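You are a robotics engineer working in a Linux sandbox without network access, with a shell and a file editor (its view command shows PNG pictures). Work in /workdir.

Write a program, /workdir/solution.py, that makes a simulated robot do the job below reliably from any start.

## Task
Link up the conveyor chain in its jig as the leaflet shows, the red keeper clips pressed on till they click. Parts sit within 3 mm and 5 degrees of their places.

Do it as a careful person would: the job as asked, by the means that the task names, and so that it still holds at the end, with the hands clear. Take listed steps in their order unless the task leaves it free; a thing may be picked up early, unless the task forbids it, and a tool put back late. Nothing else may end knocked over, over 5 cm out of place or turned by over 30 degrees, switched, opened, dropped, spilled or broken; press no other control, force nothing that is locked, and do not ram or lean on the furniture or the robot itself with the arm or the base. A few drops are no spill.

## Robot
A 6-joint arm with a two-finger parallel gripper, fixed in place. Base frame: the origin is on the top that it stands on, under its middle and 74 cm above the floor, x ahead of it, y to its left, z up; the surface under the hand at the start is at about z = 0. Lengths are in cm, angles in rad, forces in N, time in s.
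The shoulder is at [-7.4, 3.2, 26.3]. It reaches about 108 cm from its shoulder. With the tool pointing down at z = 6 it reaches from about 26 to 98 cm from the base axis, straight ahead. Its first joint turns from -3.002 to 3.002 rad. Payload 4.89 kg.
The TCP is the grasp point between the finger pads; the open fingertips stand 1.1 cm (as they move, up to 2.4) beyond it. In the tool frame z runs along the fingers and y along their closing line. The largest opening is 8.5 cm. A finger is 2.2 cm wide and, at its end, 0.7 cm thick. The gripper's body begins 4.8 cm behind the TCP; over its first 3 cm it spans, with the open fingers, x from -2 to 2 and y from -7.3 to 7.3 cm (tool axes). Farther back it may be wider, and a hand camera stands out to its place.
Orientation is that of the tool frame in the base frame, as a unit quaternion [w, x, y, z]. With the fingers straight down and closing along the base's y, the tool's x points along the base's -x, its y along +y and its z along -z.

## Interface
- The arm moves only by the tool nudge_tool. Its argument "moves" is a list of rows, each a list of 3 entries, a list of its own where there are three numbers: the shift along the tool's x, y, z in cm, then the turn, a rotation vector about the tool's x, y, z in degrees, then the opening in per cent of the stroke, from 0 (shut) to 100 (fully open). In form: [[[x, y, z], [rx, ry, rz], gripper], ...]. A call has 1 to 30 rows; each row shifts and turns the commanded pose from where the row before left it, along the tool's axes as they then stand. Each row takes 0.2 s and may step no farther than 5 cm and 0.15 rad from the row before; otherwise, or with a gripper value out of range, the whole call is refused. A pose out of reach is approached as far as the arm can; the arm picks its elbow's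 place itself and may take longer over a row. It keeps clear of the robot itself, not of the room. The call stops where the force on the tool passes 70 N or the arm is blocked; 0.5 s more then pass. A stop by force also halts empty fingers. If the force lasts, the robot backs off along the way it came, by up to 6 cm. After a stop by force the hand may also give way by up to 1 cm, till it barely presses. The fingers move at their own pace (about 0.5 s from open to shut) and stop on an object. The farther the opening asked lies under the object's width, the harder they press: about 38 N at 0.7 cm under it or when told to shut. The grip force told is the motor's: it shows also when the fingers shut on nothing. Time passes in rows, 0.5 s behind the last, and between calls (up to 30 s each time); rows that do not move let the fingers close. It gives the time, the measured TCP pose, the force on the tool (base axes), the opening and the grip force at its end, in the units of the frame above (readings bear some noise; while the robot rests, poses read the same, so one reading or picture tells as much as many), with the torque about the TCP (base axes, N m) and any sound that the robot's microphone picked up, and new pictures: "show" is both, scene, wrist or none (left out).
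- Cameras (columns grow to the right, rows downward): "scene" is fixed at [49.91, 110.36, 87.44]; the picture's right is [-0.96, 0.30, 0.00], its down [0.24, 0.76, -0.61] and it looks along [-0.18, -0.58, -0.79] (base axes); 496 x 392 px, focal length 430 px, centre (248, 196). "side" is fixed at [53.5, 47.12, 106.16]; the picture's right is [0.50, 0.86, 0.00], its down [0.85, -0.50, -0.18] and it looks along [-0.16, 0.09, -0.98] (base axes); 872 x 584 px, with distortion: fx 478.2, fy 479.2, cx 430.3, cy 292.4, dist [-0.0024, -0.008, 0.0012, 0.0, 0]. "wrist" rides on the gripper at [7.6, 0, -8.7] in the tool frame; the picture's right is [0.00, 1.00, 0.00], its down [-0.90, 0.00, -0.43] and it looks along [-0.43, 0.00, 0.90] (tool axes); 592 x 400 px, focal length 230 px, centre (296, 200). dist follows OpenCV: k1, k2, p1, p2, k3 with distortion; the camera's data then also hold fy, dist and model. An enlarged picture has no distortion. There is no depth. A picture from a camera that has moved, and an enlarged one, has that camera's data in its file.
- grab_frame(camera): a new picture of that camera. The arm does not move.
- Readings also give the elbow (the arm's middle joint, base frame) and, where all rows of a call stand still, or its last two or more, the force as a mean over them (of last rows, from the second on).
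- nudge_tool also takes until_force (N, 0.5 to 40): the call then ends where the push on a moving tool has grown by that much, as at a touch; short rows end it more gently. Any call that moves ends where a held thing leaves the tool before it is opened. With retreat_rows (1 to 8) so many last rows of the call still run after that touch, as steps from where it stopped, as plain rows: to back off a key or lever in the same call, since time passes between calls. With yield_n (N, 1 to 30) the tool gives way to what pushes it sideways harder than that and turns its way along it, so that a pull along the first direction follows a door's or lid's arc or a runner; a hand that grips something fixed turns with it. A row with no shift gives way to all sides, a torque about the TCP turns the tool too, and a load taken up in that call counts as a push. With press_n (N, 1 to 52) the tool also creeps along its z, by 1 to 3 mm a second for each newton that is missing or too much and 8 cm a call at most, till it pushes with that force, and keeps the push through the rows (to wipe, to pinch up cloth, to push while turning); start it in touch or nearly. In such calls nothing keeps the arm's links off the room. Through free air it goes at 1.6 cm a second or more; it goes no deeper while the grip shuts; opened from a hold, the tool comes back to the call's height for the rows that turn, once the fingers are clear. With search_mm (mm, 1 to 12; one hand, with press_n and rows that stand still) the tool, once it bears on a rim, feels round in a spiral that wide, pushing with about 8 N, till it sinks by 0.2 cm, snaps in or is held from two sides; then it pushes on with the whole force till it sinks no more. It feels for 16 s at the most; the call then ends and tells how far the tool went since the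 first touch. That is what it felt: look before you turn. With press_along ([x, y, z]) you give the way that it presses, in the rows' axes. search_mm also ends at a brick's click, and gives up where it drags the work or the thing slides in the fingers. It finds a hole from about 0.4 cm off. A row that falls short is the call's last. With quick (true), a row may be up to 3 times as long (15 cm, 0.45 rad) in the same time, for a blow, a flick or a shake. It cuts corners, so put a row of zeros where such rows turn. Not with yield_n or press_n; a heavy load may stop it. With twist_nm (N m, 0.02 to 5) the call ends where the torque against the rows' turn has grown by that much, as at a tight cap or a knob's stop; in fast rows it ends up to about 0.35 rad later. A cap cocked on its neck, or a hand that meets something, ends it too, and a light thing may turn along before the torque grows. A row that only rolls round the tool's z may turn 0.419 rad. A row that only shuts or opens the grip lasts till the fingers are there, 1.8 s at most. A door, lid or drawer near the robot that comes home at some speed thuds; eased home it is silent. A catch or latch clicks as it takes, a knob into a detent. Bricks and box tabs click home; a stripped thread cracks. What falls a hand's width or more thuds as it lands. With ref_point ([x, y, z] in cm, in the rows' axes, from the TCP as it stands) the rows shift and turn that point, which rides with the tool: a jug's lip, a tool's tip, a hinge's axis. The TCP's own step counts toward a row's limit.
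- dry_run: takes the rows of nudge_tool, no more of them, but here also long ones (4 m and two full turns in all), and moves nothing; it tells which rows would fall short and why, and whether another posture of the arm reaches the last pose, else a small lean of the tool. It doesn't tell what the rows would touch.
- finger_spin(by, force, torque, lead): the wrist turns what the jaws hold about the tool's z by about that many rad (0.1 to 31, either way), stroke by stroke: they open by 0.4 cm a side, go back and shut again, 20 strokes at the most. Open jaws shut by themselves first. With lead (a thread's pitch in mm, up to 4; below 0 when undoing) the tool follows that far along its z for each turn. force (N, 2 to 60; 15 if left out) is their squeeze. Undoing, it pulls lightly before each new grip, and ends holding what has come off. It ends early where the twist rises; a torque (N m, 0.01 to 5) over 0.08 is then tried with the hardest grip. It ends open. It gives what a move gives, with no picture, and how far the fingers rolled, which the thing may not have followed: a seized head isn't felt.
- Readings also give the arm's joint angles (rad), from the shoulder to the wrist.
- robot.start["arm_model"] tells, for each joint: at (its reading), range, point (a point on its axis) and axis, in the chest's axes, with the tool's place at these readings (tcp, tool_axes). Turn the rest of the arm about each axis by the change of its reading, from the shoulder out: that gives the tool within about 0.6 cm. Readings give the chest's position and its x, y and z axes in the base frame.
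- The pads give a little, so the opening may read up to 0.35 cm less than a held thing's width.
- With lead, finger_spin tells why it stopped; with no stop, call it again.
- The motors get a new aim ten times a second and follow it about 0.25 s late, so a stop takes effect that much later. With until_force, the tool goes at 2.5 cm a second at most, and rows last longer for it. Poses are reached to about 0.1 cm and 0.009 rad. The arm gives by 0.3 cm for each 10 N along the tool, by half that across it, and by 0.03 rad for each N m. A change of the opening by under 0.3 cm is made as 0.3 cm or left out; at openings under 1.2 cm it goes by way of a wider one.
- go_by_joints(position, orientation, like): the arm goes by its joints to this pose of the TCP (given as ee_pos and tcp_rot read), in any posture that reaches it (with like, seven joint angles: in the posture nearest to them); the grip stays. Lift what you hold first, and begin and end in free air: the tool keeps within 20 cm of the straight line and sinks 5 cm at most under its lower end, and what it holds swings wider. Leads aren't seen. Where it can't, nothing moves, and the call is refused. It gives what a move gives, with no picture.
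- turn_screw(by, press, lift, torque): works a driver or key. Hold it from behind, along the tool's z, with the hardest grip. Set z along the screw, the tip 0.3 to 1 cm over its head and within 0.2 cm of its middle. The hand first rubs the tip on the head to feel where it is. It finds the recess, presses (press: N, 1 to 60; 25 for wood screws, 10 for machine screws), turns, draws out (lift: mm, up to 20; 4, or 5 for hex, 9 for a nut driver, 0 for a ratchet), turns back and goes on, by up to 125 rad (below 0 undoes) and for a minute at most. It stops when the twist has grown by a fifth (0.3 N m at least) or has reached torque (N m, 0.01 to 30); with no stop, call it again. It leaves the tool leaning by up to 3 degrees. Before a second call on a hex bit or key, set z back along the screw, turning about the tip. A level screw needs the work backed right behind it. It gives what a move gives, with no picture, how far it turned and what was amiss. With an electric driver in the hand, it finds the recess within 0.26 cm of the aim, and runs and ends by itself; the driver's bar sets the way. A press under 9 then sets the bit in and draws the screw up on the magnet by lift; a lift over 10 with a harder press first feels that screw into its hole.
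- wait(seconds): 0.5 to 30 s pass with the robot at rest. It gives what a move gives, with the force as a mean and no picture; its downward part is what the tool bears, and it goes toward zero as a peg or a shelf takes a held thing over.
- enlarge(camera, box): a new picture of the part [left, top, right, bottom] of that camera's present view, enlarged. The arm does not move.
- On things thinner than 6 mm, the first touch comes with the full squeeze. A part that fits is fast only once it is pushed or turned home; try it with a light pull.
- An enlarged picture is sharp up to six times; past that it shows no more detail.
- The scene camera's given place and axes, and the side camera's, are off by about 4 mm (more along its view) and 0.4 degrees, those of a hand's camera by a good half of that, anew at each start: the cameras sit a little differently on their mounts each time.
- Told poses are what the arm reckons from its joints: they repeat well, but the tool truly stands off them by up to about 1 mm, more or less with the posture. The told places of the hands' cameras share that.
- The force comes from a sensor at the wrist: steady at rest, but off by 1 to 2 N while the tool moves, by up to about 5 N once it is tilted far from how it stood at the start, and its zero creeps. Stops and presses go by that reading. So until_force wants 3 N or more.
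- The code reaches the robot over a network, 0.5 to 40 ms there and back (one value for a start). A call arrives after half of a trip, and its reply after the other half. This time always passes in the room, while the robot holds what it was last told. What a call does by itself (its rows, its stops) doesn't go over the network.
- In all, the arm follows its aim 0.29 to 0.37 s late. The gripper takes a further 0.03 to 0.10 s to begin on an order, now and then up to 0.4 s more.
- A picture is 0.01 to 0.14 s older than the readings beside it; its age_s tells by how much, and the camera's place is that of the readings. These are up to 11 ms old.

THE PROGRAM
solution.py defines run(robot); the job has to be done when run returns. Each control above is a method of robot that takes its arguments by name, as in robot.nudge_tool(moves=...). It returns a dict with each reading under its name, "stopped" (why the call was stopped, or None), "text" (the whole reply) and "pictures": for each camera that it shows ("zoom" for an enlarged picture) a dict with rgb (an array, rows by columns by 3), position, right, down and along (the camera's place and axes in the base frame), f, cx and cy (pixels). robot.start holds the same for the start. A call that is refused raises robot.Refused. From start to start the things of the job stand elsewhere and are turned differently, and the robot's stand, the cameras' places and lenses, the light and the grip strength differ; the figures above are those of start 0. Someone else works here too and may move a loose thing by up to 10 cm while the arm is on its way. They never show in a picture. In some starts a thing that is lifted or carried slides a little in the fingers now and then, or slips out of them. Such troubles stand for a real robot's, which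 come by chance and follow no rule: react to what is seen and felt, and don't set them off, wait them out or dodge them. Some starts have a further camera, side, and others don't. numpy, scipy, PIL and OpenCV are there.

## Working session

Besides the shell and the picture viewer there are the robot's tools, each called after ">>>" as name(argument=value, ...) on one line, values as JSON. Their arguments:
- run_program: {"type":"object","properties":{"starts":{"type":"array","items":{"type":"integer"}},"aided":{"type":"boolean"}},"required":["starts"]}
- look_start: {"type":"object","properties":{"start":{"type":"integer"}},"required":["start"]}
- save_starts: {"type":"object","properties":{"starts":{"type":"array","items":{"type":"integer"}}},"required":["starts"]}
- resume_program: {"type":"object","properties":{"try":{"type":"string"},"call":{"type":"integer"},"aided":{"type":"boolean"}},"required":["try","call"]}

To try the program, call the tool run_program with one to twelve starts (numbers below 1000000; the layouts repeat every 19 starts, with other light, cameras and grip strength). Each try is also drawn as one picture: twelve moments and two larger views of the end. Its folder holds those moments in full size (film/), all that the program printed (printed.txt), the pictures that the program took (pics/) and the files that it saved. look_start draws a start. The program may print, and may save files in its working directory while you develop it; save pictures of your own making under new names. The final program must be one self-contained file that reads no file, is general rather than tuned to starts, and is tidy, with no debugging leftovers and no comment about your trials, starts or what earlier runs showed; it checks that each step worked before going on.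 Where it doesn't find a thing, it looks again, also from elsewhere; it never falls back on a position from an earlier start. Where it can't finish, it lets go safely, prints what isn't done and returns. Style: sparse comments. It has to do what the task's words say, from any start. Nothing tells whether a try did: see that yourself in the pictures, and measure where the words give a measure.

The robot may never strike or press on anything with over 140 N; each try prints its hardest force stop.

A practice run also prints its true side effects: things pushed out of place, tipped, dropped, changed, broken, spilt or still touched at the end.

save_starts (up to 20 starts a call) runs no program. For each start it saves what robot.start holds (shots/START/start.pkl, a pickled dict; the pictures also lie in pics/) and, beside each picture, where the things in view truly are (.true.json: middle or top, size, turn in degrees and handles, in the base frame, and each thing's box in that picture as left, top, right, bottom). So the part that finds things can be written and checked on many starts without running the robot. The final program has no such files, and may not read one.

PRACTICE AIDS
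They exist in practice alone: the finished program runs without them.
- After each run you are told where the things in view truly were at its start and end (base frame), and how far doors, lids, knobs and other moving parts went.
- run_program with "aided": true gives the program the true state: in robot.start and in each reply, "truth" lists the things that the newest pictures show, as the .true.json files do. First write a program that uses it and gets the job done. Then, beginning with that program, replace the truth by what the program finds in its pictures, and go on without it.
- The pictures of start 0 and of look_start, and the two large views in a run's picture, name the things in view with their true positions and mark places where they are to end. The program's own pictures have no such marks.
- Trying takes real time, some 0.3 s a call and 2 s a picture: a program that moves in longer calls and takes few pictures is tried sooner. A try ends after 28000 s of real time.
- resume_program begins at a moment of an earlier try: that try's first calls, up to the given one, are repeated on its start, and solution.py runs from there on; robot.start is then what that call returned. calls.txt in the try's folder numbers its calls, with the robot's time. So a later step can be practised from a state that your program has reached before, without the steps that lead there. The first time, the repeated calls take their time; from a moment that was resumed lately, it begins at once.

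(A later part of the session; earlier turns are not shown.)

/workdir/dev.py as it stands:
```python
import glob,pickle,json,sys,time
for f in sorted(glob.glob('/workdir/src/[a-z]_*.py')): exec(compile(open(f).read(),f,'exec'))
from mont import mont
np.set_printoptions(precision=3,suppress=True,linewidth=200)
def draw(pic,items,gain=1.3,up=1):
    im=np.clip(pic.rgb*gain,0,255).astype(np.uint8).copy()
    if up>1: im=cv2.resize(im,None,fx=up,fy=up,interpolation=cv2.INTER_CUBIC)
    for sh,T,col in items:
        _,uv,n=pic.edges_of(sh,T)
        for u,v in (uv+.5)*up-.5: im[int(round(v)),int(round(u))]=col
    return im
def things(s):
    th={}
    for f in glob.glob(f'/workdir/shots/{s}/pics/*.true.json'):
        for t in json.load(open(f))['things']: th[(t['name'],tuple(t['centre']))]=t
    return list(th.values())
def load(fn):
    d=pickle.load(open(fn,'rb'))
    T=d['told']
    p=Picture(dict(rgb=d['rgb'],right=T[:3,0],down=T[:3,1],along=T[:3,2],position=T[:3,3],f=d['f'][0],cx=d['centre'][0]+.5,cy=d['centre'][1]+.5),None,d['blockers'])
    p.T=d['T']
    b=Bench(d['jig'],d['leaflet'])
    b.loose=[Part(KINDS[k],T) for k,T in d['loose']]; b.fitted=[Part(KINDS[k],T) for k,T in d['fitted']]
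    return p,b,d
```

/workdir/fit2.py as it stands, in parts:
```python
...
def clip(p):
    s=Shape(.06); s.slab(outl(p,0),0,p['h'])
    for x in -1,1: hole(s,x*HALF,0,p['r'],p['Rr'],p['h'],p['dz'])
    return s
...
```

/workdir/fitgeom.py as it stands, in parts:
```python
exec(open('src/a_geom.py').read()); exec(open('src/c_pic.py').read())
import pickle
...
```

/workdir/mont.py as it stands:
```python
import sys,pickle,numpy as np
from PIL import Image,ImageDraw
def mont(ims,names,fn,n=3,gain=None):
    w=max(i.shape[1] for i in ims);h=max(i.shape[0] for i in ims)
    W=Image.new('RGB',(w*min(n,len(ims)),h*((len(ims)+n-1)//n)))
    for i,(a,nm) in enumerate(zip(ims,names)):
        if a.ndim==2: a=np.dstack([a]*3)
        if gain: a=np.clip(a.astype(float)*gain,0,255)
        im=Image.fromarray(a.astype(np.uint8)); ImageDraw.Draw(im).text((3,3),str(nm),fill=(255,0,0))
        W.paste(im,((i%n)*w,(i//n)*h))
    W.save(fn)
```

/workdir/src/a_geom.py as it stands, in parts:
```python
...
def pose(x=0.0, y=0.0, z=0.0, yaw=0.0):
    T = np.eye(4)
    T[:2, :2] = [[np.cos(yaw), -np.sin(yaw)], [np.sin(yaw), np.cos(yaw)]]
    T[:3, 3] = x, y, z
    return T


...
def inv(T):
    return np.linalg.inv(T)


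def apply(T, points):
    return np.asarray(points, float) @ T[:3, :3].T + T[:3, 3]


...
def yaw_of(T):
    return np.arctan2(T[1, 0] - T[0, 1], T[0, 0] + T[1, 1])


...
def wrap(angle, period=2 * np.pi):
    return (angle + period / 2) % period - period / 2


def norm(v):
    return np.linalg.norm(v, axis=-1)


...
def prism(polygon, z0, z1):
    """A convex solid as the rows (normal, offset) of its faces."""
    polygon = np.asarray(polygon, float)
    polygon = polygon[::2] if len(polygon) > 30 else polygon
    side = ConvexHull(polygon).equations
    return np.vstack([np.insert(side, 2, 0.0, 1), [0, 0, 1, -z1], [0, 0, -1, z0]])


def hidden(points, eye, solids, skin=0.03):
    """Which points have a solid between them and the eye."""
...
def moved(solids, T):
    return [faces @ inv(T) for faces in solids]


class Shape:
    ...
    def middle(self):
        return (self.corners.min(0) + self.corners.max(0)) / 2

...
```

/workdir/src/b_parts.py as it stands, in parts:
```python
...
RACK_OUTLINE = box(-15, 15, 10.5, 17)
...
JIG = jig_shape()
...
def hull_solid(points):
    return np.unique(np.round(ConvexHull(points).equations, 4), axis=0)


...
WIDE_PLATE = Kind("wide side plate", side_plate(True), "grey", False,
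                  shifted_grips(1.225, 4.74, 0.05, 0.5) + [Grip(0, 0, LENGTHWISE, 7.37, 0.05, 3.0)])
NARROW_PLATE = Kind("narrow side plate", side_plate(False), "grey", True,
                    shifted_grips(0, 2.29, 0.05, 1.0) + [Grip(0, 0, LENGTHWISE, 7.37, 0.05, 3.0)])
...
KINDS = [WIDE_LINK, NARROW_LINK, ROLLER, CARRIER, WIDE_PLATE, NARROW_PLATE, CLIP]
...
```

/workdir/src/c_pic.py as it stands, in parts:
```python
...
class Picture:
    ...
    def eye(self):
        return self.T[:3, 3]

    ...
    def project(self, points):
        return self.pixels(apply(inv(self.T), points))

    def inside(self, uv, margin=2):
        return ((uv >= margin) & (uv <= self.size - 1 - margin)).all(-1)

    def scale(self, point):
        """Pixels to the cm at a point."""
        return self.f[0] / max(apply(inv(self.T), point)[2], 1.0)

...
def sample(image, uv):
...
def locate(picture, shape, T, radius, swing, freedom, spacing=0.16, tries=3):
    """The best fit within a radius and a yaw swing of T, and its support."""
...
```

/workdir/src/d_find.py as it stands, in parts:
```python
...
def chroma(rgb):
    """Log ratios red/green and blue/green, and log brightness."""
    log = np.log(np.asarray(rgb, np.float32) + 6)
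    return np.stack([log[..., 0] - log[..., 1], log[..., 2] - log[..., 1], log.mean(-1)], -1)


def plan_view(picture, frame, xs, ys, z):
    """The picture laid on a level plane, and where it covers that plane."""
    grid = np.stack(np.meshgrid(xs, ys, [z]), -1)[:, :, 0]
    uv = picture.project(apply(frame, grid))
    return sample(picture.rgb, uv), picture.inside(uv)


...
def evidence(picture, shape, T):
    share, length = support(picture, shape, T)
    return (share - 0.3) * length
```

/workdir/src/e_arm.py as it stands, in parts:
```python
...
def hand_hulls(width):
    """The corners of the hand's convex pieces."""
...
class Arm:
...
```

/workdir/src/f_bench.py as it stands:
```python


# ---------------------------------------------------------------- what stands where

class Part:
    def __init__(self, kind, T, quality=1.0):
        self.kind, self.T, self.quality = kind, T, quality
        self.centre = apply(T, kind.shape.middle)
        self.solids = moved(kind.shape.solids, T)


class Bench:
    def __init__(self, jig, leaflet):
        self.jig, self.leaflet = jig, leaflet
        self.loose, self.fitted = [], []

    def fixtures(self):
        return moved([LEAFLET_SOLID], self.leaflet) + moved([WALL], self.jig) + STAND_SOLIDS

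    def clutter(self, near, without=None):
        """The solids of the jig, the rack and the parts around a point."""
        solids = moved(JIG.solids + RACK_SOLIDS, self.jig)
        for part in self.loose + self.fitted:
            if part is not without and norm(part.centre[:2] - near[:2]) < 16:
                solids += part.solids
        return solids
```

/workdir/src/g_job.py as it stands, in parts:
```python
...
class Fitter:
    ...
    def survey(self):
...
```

```bash
cd /workdir && cat > t7.py <<'E'
exec(open('dev.py').read())
ims=[]
for f in sorted(glob.glob('runs/010_start5/p*survey.pkl')):
    p,b,d=load(f); ims.append(draw(p,[],gain=1.2))
mont(ims,range(6),'tmp/a.png',3)
E
python t7.py; ls runs/010_start5 runs/010_start5/pics | head -50
```

```text
runs/010_start5:
calls.txt
film
film.png
p001_cal.pkl
p002_cal.pkl
p003_cal.pkl
p004_cal.pkl
p005_cal.pkl
p006_cal.pkl
p007_survey.pkl
p008_survey.pkl
p009_survey.pkl
p010_survey.pkl
p011_survey.pkl
p012_survey.pkl
pics
printed.txt
solution.py

runs/010_start5/pics:
000_scene.json
000_scene.png
000_side.json
000_side.png
000_wrist.json
000_wrist.png
004_zoom.json
004_zoom.png
006_zoom.json
006_zoom.png
009_zoom.json
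009_zoom.png
011_zoom.json
011_zoom.png
014_zoom.json
014_zoom.png
016_zoom.json
016_zoom.png
020_zoom.json
020_zoom.png
022_zoom.json
022_zoom.png
025_zoom.json
025_zoom.png
027_zoom.json
027_zoom.png
029_zoom.json
029_zoom.png
032_zoom.json
```

View /workdir/tmp/a.png

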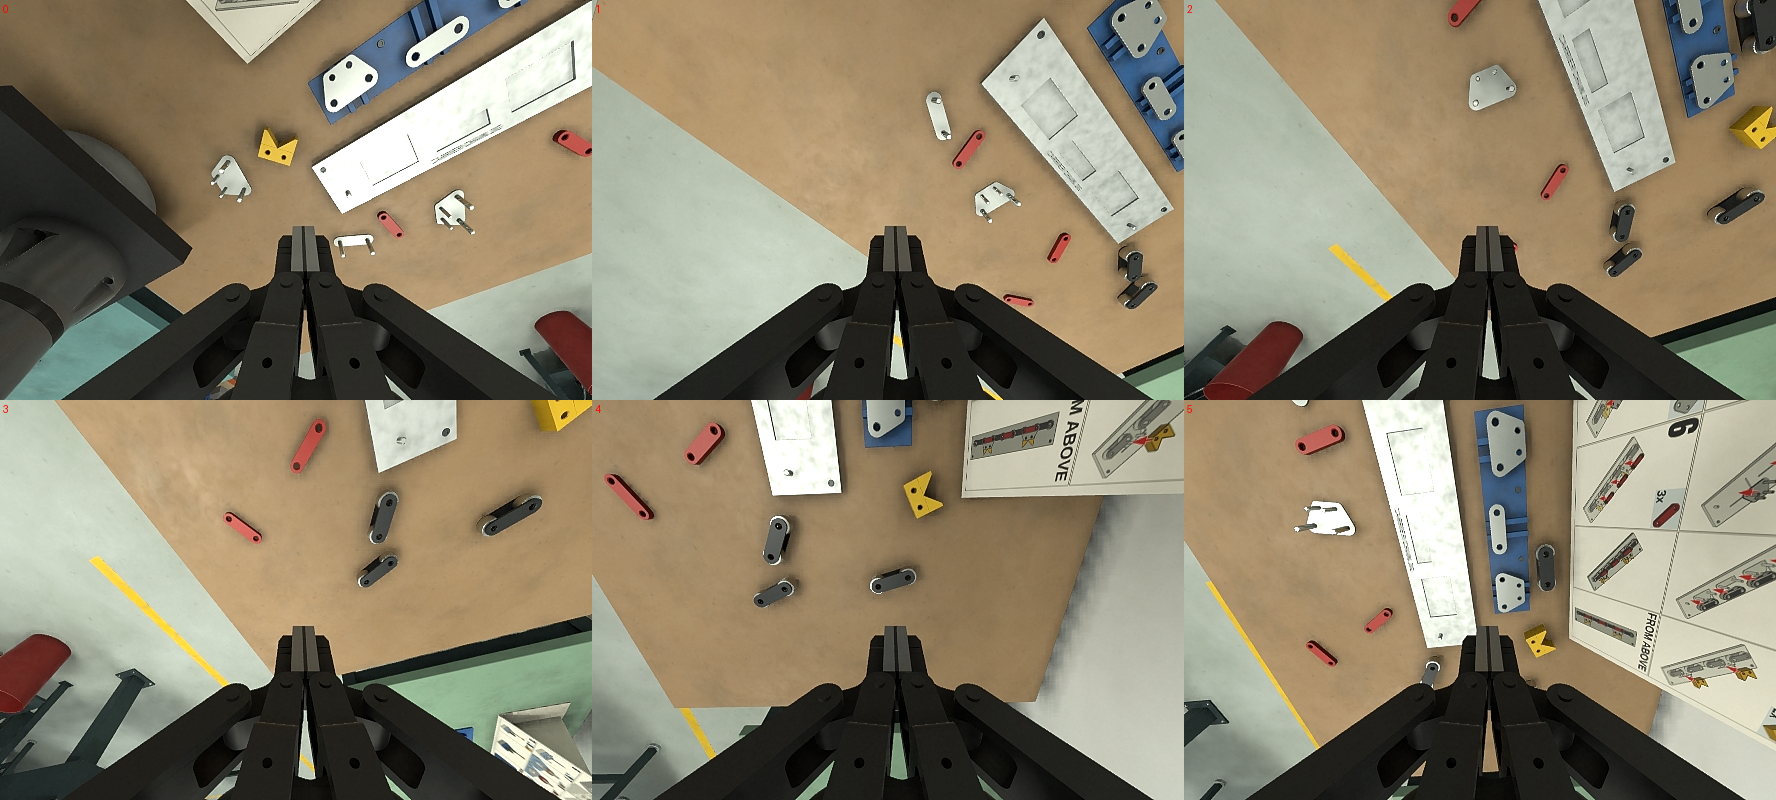

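```bash
cd /workdir && python - <<'E'
s=open('src/c_pic.py').read()
s=s.replace('''    def inside(self, uv, margin=2):''','''    def ground(self, uv, z):
        """Where the pixels' rays meet a level plane, for a picture without distortion."""
        rays = np.c_[(uv - self.centre) / self.f, np.ones(len(uv))] @ self.T[:3, :3].T
        return self.eye + rays * (z - self.eye[2]) / np.minimum(rays[:, 2:], -0.05)

    def inside(self, uv, margin=2):''')
open('src/c_pic.py','w').write(s)
E
cat >> src/d_find.py <<'E'


def colour_masks(picture):
    """Which pixels are red, yellow or grey (from black to white), judged against the brown top."""
    red, blue, light = np.moveaxis(chroma(cv2.GaussianBlur(picture.rgb, (0, 0), 0.8)), -1, 0)
    top = (red > 0.08) & (red < 0.5) & (blue < -0.1) & (blue > -0.7) & (light > 3.8)
    if top.mean() > 0.03:
        red, blue = red - np.median(red[top]) + 0.24, blue - np.median(blue[top]) - 0.33
    return {"red": (red > 0.5) & (blue > -0.45),
            "yellow": (blue < -0.75) & (red < 0.55),
            "grey": (red - blue < 0.3) & (red - blue > -0.4)}
E
cat > t7.py <<'E'
exec(open('dev.py').read())
ims=[]
for f in [f'runs/010_start{s}/p{n:03d}_survey.pkl' for s in (2,5,10) for n in (7,9,12)]:
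    p,b,d=load(f); im=draw(p,[],gain=1.)
    red, blue, light = np.moveaxis(chroma(cv2.GaussianBlur(p.rgb, (0, 0), 0.8)), -1, 0)
    top = (red > 0.08) & (red < 0.5) & (blue < -0.1) & (blue > -0.7) & (light > 3.8)
    print(np.percentile(red[top],[2,50,98]),np.percentile(blue[top],[2,50,98]),np.percentile(light[top],[2,50,98]))
    m=colour_masks(p)
    for k,c in ('red',(255,0,0)),('yellow',(255,255,0)),('grey',(0,255,255)): im[m[k]]=im[m[k]]*.4+np.array(c)*.6
    ims.append(im)
mont(ims,range(9),'tmp/a.png',3)
E
python t7.py
```

```text
[0.102 0.137 0.155] [-0.257 -0.219 -0.157] [4.073 4.56  4.723]
[0.11  0.141 0.159] [-0.258 -0.221 -0.174] [4.187 4.567 4.699]
[0.103 0.129 0.151] [-0.451 -0.197 -0.155] [4.049 4.599 4.683]
[0.121 0.163 0.181] [-0.33  -0.29  -0.226] [4.05  4.674 4.867]
[0.131 0.167 0.185] [-0.331 -0.294 -0.239] [4.319 4.731 4.855]
[0.116 0.16  0.183] [-0.326 -0.278 -0.202] [4.198 4.785 4.851]
[0.114 0.144 0.159] [-0.246 -0.222 -0.168] [4.385 4.722 4.921]
[0.105 0.142 0.167] [-0.259 -0.213 -0.168] [4.49  4.848 4.999]
[0.105 0.132 0.162] [-0.246 -0.203 -0.157] [4.439 4.985 5.122]
```

View /workdir/tmp/a.png

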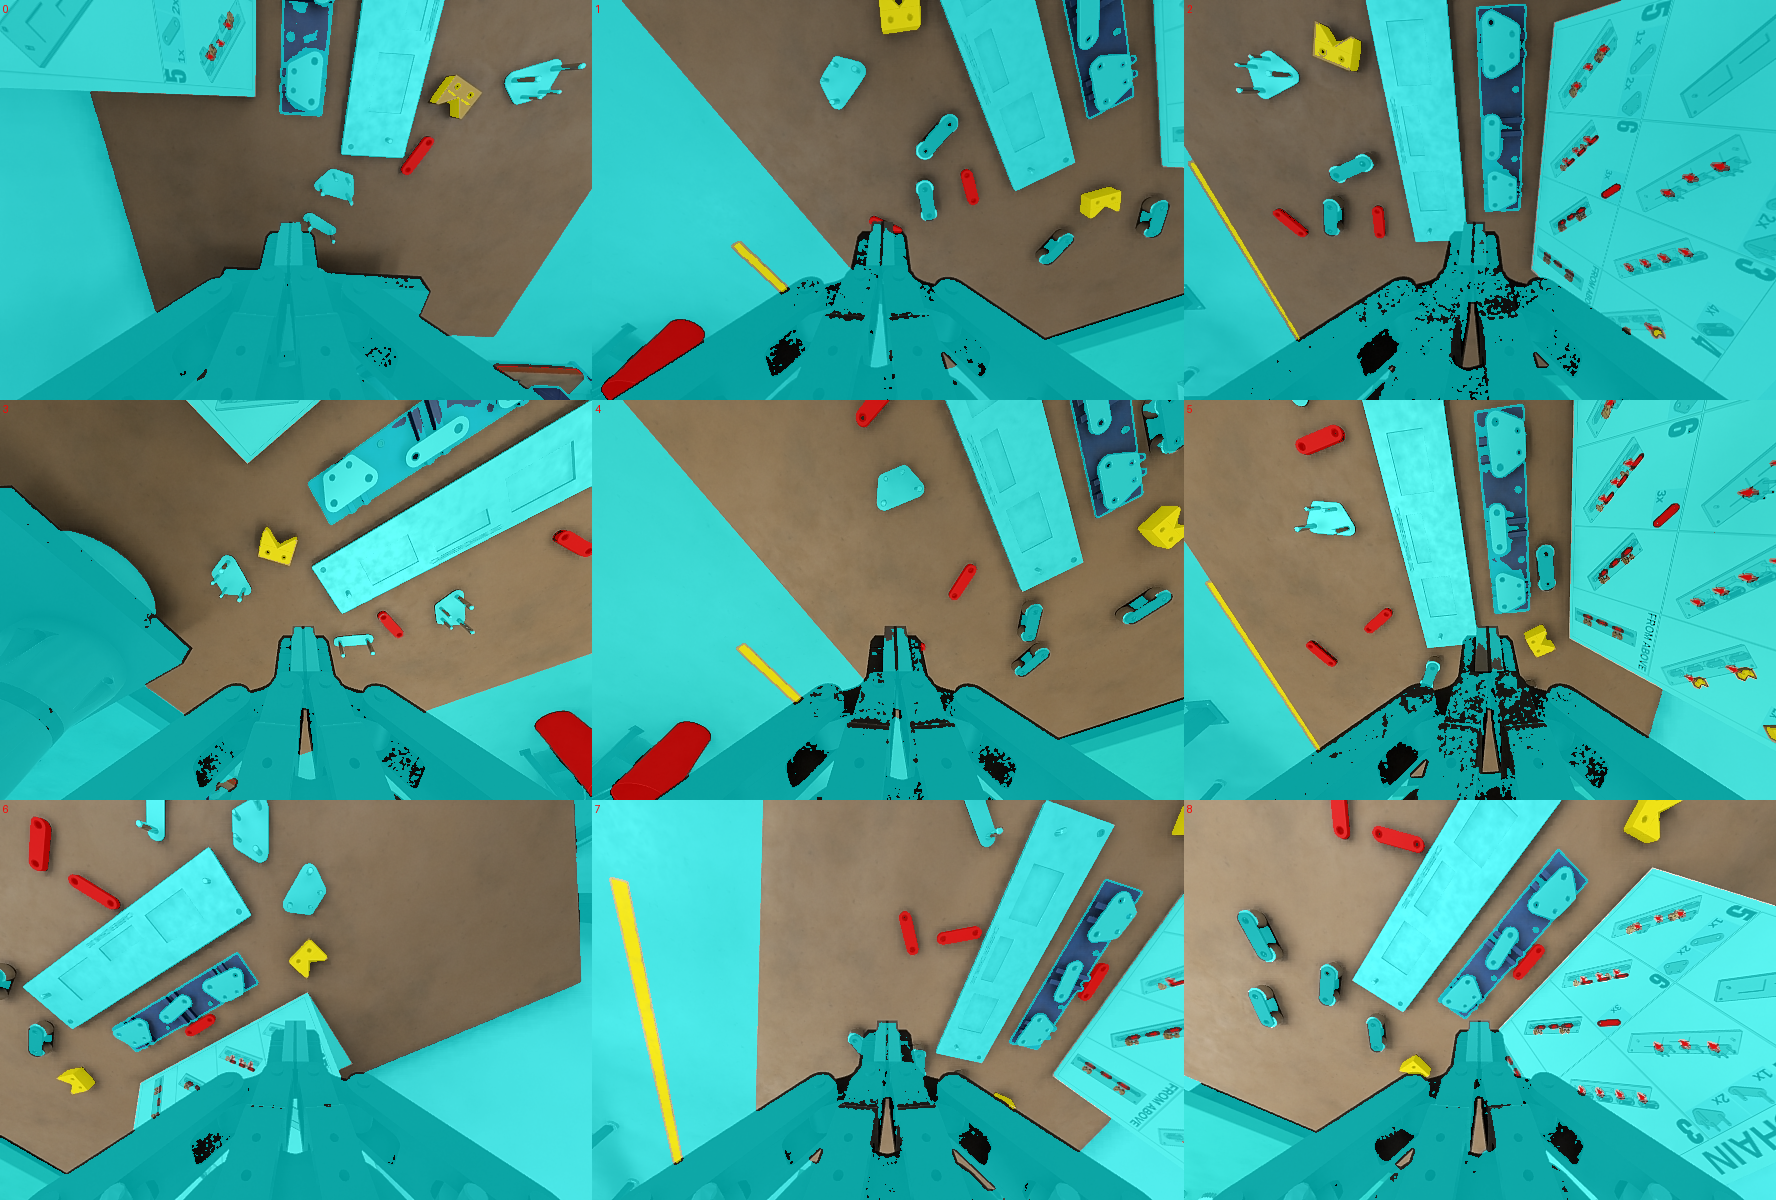

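```bash
cd /workdir && cat > t8.py <<'E'
exec(open('dev.py').read())
J=pickle.load(open('tmp/J.pkl','rb'))
class R: pass
data=[]
for s in range(19):
    r=R(); r.start=pickle.load(open(f'shots/{s}/start.pkl','rb')); a=Arm(r)
    data.append((s,Picture(r.start['pictures']['wrist'],None,moved([hull_solid(h) for h in hand_hulls(8.5)[:-1]],a.hand))))
    data.append((s,Picture(r.start['pictures']['scene'])))
for s in 2,5,10:
    for f in glob.glob(f'runs/010_start{s}/p*.pkl'): data.append((s,load(f)[0]))
st={}
for s,p in data:
    c=chroma(cv2.GaussianBlur(p.rgb,(0,0),.8)); red,blue,light=np.moveaxis(c,-1,0)
    top=(red-blue>.2)&(red>0.02)&(red<.4)&(blue>-.6)&(light>3.8)
    ref=np.median(c[top],0); st.setdefault('ref',[]).append(ref)
    def add(n,P):
        P=np.array(P); uv=p.project(P); ok=p.inside(uv)&~hidden(P,p.eye,p.blockers,-.2)
        st.setdefault(n,[]).extend(sample(c.astype(np.float32),uv[ok])-ref)
    for t in things(s):
        if t['name']=='leaflet': continue
        z={'wide pin link':.4,'narrow pin link':.4}.get(t['name'],t['foot_top_z'][1])
        T=pose(*t['centre'][:2],z,np.radians(t['yaw']))
        add(t['name'],apply(T,[(x,-1 if 'vee' in t['name'] else 0,0) for x in (-.3,.3)]))
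    add('rack',apply(J[s],[(x,y,.3) for x in (-5.2,5.2) for y in (12,15.8)]))
    add('table',apply(J[s],[(x,y,0) for x in (-12,0,12) for y in (8.5,-28,-31)]))
for k,v in st.items():
    v=np.array(v); print(f'{k:20s}',len(v),'red',np.percentile(v[:,0],[1,5,50,95,99]).round(2),'blue',np.percentile(v[:,1],[1,5,50,95,99]).round(2),'warm',np.percentile(v[:,0]-v[:,1],[1,5,50,95,99]).round(2),'light',np.percentile(v[:,2],[1,5,50,95,99]).round(2))
E
python t8.py
```

```text
ref                  74 red [0.09 0.11 0.15 0.19 0.21] blue [-0.32 -0.31 -0.24 -0.2  -0.17] warm [0.29 0.33 0.38 0.48 0.51] light [4.49 4.55 4.75 4.98 5.08]
wide pin link        173 red [-0.23 -0.22 -0.2  -0.14 -0.07] blue [0.06 0.17 0.22 0.24 0.25] warm [-0.47 -0.46 -0.42 -0.31 -0.13] light [-0.37 -0.31  0.04  0.67  0.74]
wide side plate      210 red [-0.23 -0.22 -0.2  -0.18 -0.15] blue [0.19 0.2  0.22 0.24 0.25] warm [-0.47 -0.45 -0.42 -0.39 -0.37] light [-0.09 -0.01  0.14  0.56  0.68]
narrow pin link      69 red [-0.22 -0.22 -0.2  -0.1  -0.05] blue [0.06 0.13 0.22 0.24 0.24] warm [-0.46 -0.45 -0.42 -0.23 -0.11] light [-0.7  -0.24  0.06  0.7   0.77]
narrow side plate    108 red [-0.5  -0.29 -0.2  -0.19 -0.16] blue [0.19 0.2  0.22 0.38 0.54] warm [-1.04 -0.64 -0.42 -0.4  -0.37] light [-0.51 -0.14  0.13  0.64  0.67]
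black roller link    322 red [-0.24 -0.22 -0.2  -0.15 -0.06] blue [0.1  0.2  0.25 0.28 0.29] warm [-0.51 -0.49 -0.45 -0.36 -0.16] light [-1.05 -0.86 -0.69 -0.12 -0.08]
yellow vee carrier   166 red [-0.07  0.    0.02  0.04  0.07] blue [-1.28 -1.08 -0.83 -0.47 -0.37] warm [0.35 0.48 0.86 1.1  1.35] light [-0.43 -0.3   0.04  0.21  0.31]
red keeper clip      287 red [0.35 0.39 0.65 0.8  0.83] blue [-0.    0.06  0.18  0.21  0.22] warm [0.16 0.2  0.5  0.65 0.71] light [-0.89 -0.48 -0.3  -0.01  0.07]
rack                 222 red [-0.68 -0.64 -0.48 -0.22 -0.19] blue [0.2  0.25 0.56 0.66 0.67] warm [-1.34 -1.29 -1.05 -0.49 -0.39] light [-0.88 -0.61 -0.35 -0.04  0.14]
table                424 red [-0.16 -0.06 -0.    0.01  0.02] blue [-0.02 -0.02  0.01  0.09  0.2 ] warm [-0.36 -0.14 -0.01  0.02  0.04] light [-0.29 -0.23  0.01  0.14  0.25]
```

```bash
cd /workdir && python - <<'E'
s=open('src/d_find.py').read()
s=s[:s.index('def colour_masks')]
s+='''def colours(rgb):
    """Which cells are red, yellow, grey (from black to white), or the brown of the top."""
    red, blue, light = np.moveaxis(chroma(rgb), -1, 0)
    top = (red - blue > 0.2) & (red > 0.02) & (red < 0.4) & (blue > -0.6) & (light > 3.8)
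    red = red - (np.median(red[top]) if top.mean() > 0.02 else 0.15)
    blue = blue - (np.median(blue[top]) if top.mean() > 0.02 else -0.24)
    return {"red": (red > 0.22) & (blue > -0.2), "yellow": (blue < -0.27) & (red < 0.2),
            "grey": (red - blue < -0.22) & (red - blue > -0.62) & (light > 2),
            "brown": (abs(red) < 0.1) & (abs(blue) < 0.12)}


def patches(picture, frame, covers, reach):
    """Patches of a part's colour on the top, as (colour, points). covers: what is known to be there."""
    cell = 0.25
    x, y, _ = apply(inv(frame), picture.eye)
    xs, ys = np.arange(x - reach, x + reach, cell), np.arange(y - reach, y + reach, cell)
    rgb, seen = plan_view(picture, frame, xs, ys, 0.8)
    masks = colours(cv2.GaussianBlur(rgb, (0, 0), 0.6))
    found = []
    for colour in "red", "yellow", "grey":
        rows, columns = np.nonzero(masks[colour] & seen)
        points = apply(frame, np.c_[xs[columns], ys[rows], np.full(len(rows), 0.8)])
        mask = np.zeros(seen.shape, np.uint8)
        mask[rows, columns] = ~hidden(points, picture.eye, picture.blockers + covers[colour], -0.2)
        mask = cv2.morphologyEx(mask, cv2.MORPH_CLOSE, np.ones((2, 2)))
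        labels, count = ndimage.label(cv2.morphologyEx(mask, cv2.MORPH_OPEN, np.ones((3, 3))))
        for label in np.flatnonzero(np.bincount(labels.ravel())[1:] * cell ** 2 > 3.5) + 1:
            patch = labels == label
            around = cv2.dilate(patch.astype(np.uint8), np.ones((11, 11))).astype(bool) & ~patch
            if patch.sum() * cell ** 2 < 110 and (colour != "grey" or masks["brown"][around].mean() > 0.2):
                rows, columns = np.nonzero(patch)
                found.append((colour, apply(frame, np.c_[xs[columns], ys[rows], np.full(len(rows), 0.8)])))
    return found


def identify(picture, kinds, place, radius):
    """The kind and pose that fit best around a place, at the place's height."""
    fits = []
    for kind in kinds:
        T = pose(*place) @ pose(*-kind.shape.middle[:2])
        spacing = np.clip(1.5 / picture.scale(place), 0.2, 0.35)
        T, share = locate(picture, kind.shape, T, radius, np.pi / 2 if kind.symmetric else np.pi,
                          [1, 1, 0, 0, 0, 0.3], spacing, tries=2)
        fits.append((evidence(picture, kind.shape, T), share, kind, T))
    return max(fits, key=lambda f: f[0])
'''
open('src/d_find.py','w').write(s)
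s=open('src/f_bench.py').read()
s+='''
    def parts_in(self, picture):
        """The loose parts that a picture shows."""
        known = self.fixtures() + [s for part in self.fitted for s in part.solids]
        grey = moved(JIG.solids + [prism(RACK_OUTLINE, 0, 1.2)], self.jig)
        covers = {"red": known, "yellow": known, "grey": known + grey}
        found = []
        for colour, points in patches(picture, self.jig, covers, min(42, 1.6 * picture.eye[2])):
            kinds = [kind for kind in KINDS if kind.colour == colour]
            for _ in range(3):
                place = np.r_[points.mean(0)[:2], self.jig[2, 3]]
                radius = max(1.5, norm(points[:, :2] - place[:2]).max() - 2.5)
                ev, share, kind, T = identify(picture, kinds, place, radius)
                found.append(Part(kind, T, ev)); found[-1].share = share
                if share < 0.5:
                    break
                points = points[~hidden(points, picture.eye, found[-1].solids, -0.5)]
                if len(points) < 80:
                    break
        for x in -10.5, 0, 10.5:
            place = apply(self.jig, (x, 13, 1.2))
            if picture.inside(picture.project(place), 10) and norm(place - picture.eye) < 55:
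                ev, share, kind, T = identify(picture, [WIDE_PLATE, NARROW_PLATE], place, 2.5)
                found.append(Part(kind, T, ev)); found[-1].share = share
        return found
'''
open('src/f_bench.py','w').write(s)
E
cat >> dev.py <<'E'
NAMES={'black roller link':'roller link','yellow vee carrier':'vee carrier','red keeper clip':'keeper clip'}
def truth(s):
    return [(NAMES.get(t['name'],t['name']),np.array(t['centre']),np.radians(t['yaw'])) for t in things(s%19) if t['name']!='leaflet']
E
cat > t9.py <<'E'
exec(open('dev.py').read())
for s in 2,5,10:
  tr=truth(s)
  for f in sorted(glob.glob(f'runs/010_start{s}/p*survey.pkl')):
    p,b,d=load(f); t=time.time(); parts=b.parts_in(p); print(f,round(time.time()-t,1),len(parts))
    for q in parts:
        n,c,y=min(tr,key=lambda t:norm(t[1][:2]-q.centre[:2]))
        e=norm(c[:2]-q.centre[:2]); dy=np.degrees(wrap(yaw_of(q.T)-y,np.pi if q.kind.symmetric else 2*np.pi))
        ok=n==q.kind.name and e<.5 and abs(dy)<5
        if not ok or q.share<.6: print('   ','ok ' if ok else 'BAD',q.kind.name,'/',n,f'e {e:.2f} dy {dy:.0f} share {q.share:.2f} ev {q.quality:.1f} scale {p.scale(q.centre):.1f}',p.project(q.centre).round())
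E
python t9.py
```

```text
runs/010_start2/p007_survey.pkl 2.3 6
    ok  wide pin link / wide pin link e 0.14 dy 0 share 0.59 ev 19.3 scale 5.9 [338. 188.]
    ok  narrow pin link / narrow pin link e 0.16 dy 0 share 0.47 ev 7.6 scale 5.4 [320. 229.]
runs/010_start2/p008_survey.pkl 2.2 6
    ok  roller link / roller link e 0.18 dy -0 share 0.55 ev 17.7 scale 7.5 [93. 42.]
    ok  wide pin link / wide pin link e 0.22 dy 1 share 0.44 ev 5.0 scale 5.2 [222. 250.]
    ok  wide side plate / wide side plate e 0.11 dy -0 share 0.57 ev 13.4 scale 5.3 [133. 227.]
runs/010_start2/p009_survey.pkl 4.6 12
    ok  keeper clip / keeper clip e 0.13 dy -0 share 0.55 ev 8.7 scale 5.7 [377. 187.]
    BAD vee carrier / keeper clip e 28.50 dy -26 share 0.13 ev -7.7 scale 5.0 [153. 251.]
    ok  roller link / roller link e 0.07 dy -0 share 0.52 ev 15.8 scale 5.7 [334. 200.]
    ok  roller link / roller link e 0.14 dy 0 share 0.45 ev 10.6 scale 5.1 [461. 247.]
    ok  roller link / roller link e 0.09 dy 0 share 0.46 ev 12.0 scale 5.5 [559. 217.]
    BAD narrow pin link / vee carrier e 12.34 dy -79 share 0.27 ev -0.9 scale 6.4 [588. 150.]
    BAD narrow pin link / wide side plate e 7.94 dy -2 share 0.23 ev -2.3 scale 7.7 [590.  49.]
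    ok  wide side plate / wide side plate e 0.06 dy -0 share 0.58 ev 15.1 scale 7.2 [519.  79.]
runs/010_start2/p010_survey.pkl 2.9 7
    BAD vee carrier / keeper clip e 30.77 dy -26 share 0.13 ev -7.7 scale 5.6 [ 85. 198.]
    ok  roller link / roller link e 0.07 dy -0 share 0.57 ev 18.6 scale 6.3 [415. 149.]
    ok  roller link / roller link e 0.07 dy -0 share 0.49 ev 13.9 scale 6.6 [531. 122.]
runs/010_start2/p011_survey.pkl 2.0 6
    BAD keeper clip / keeper clip e 1.00 dy 1 share 0.31 ev 0.3 scale 7.3 [10. 46.]
    ok  roller link / roller link e 0.08 dy 0 share 0.53 ev 15.6 scale 5.8 [210. 186.]
    ok  roller link / roller link e 0.09 dy -0 share 0.56 ev 17.8 scale 5.6 [308. 200.]
runs/010_start2/p012_survey.pkl 3.1 9
    ok  roller link / roller link e 0.10 dy -1 share 0.51 ev 15.0 scale 5.5 [150. 216.]
    ok  roller link / roller link e 0.14 dy -0 share 0.51 ev 14.9 scale 6.0 [168. 167.]
runs/010_start5/p007_survey.pkl 3.1 9
    ok  keeper clip / keeper clip e 0.28 dy -1 share 0.56 ev 9.2 scale 5.6 [390. 225.]
    ok  wide pin link / wide pin link e 0.11 dy -0 share 0.59 ev 20.5 scale 6.4 [226. 183.]
    BAD narrow side plate / wide pin link e 19.54 dy 34 share 0.25 ev -2.1 scale 6.5 [101. 150.]
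runs/010_start5/p008_survey.pkl 1.6 5
    ok  wide pin link / wide pin link e 0.29 dy 0 share 0.58 ev 20.1 scale 5.8 [404. 202.]
    ok  narrow side plate / narrow side plate e 0.17 dy 0 share 0.58 ev 10.7 scale 7.0 [566.  99.]
runs/010_start5/p009_survey.pkl 3.0 10
    BAD vee carrier / keeper clip e 31.63 dy -158 share 0.12 ev -8.3 scale 5.0 [161. 257.]
    ok  roller link / roller link e 0.19 dy -0 share 0.47 ev 12.6 scale 5.0 [437. 260.]
    ok  roller link / roller link e 0.12 dy 1 share 0.50 ev 14.4 scale 5.5 [437. 221.]
    ok  roller link / roller link e 0.13 dy 1 share 0.51 ev 15.1 scale 5.7 [550. 206.]
    ok  roller link / roller link e 0.10 dy -0 share 0.59 ev 13.2 scale 7.9 [572.  22.]
runs/010_start5/p010_survey.pkl 2.7 7
    BAD vee carrier / keeper clip e 26.65 dy 154 share 0.16 ev -6.2 scale 5.5 [106. 168.]
    ok  roller link / roller link e 0.11 dy 0 share 0.54 ev 17.2 scale 5.6 [376. 169.]
    ok  roller link / roller link e 0.09 dy 0 share 0.55 ev 17.9 scale 6.5 [506. 115.]
runs/010_start5/p011_survey.pkl 1.6 6
    ok  roller link / roller link e 0.17 dy -0 share 0.50 ev 13.7 scale 5.8 [183. 192.]
runs/010_start5/p012_survey.pkl 2.0 9
    ok  keeper clip / keeper clip e 0.30 dy -1 share 0.56 ev 9.4 scale 5.3 [193. 220.]
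    ok  roller link / roller link e 0.12 dy -0 share 0.59 ev 20.1 scale 6.1 [360. 167.]
runs/010_start10/p007_survey.pkl 4.3 13
    ok  keeper clip / keeper clip e 0.12 dy 0 share 0.50 ev 7.2 scale 5.2 [200. 225.]
    BAD narrow side plate / narrow pin link e 0.72 dy -2 share 0.35 ev 1.1 scale 7.5 [155.  14.]
    BAD wide side plate / wide pin link e 0.15 dy 0 share 0.72 ev 23.2 scale 6.6 [306.  93.]
    BAD narrow side plate / wide pin link e 38.07 dy 63 share 0.37 ev 1.2 scale 7.6 [585.  11.]
    BAD wide pin link / wide pin link e 41.29 dy 64 share 0.38 ev 1.6 scale 7.4 [609.  61.]
    BAD roller link / vee carrier e 47.65 dy 73 share 0.31 ev 0.2 scale 6.0 [596. 160.]
runs/010_start10/p008_survey.pkl 2.0 6
    BAD narrow side plate / wide pin link e 28.80 dy 72 share 0.23 ev -2.6 scale 5.5 [141. 194.]
    BAD wide side plate / wide pin link e 0.17 dy 0 share 0.70 ev 20.0 scale 6.6 [265.  94.]
runs/010_start10/p009_survey.pkl 3.8 8
    ok  keeper clip / keeper clip e 0.15 dy -0 share 0.53 ev 8.2 scale 5.7 [500. 182.]
    BAD vee carrier / roller link e 42.42 dy 134 share 0.14 ev -7.0 scale 5.9 [ 33. 170.]
    ok  narrow pin link / narrow pin link e 0.15 dy -1 share 0.58 ev 8.3 scale 8.0 [394.  13.]
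    ok  wide side plate / wide side plate e 0.10 dy 0 share 0.57 ev 13.6 scale 5.3 [444. 232.]
runs/010_start10/p010_survey.pkl 7.1 7
    BAD vee carrier / roller link e 41.83 dy 134 share 0.21 ev -2.8 scale 7.1 [11. 72.]
    ok  roller link / roller link e 0.16 dy -1 share 0.60 ev 20.6 scale 5.7 [315. 189.]
    ok  roller link / roller link e 0.15 dy 0 share 0.58 ev 19.2 scale 6.4 [376. 130.]
    ok  roller link / roller link e 0.14 dy -0 share 0.55 ev 17.8 scale 6.0 [431. 166.]
    ok  wide side plate / wide side plate e 0.11 dy 0 share 0.58 ev 14.3 scale 7.2 [539.  63.]
runs/010_start10/p011_survey.pkl 2.7 7
    BAD keeper clip / keeper clip e 2.87 dy -13 share 0.18 ev -2.9 scale 7.7 [423.  18.]
    ok  vee carrier / vee carrier e 0.10 dy -0 share 0.58 ev 13.6 scale 5.4 [296. 175.]
    ok  roller link / roller link e 0.25 dy 0 share 0.59 ev 11.8 scale 8.0 [97. 10.]
    ok  roller link / roller link e 0.17 dy -0 share 0.55 ev 17.4 scale 6.3 [124. 116.]
runs/010_start10/p012_survey.pkl 3.2 11
    BAD keeper clip / keeper clip e 0.29 dy -13 share 0.50 ev 3.9 scale 7.6 [159.   9.]
    ok  keeper clip / keeper clip e 0.18 dy -0 share 0.58 ev 9.8 scale 5.9 [343. 162.]
    ok  roller link / roller link e 0.19 dy -1 share 0.58 ev 20.2 scale 5.5 [ 82. 206.]
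    ok  roller link / roller link e 0.15 dy -0 share 0.52 ev 16.0 scale 5.8 [146. 184.]
    ok  roller link / roller link e 0.11 dy -1 share 0.51 ev 15.1 scale 5.2 [193. 233.]
```

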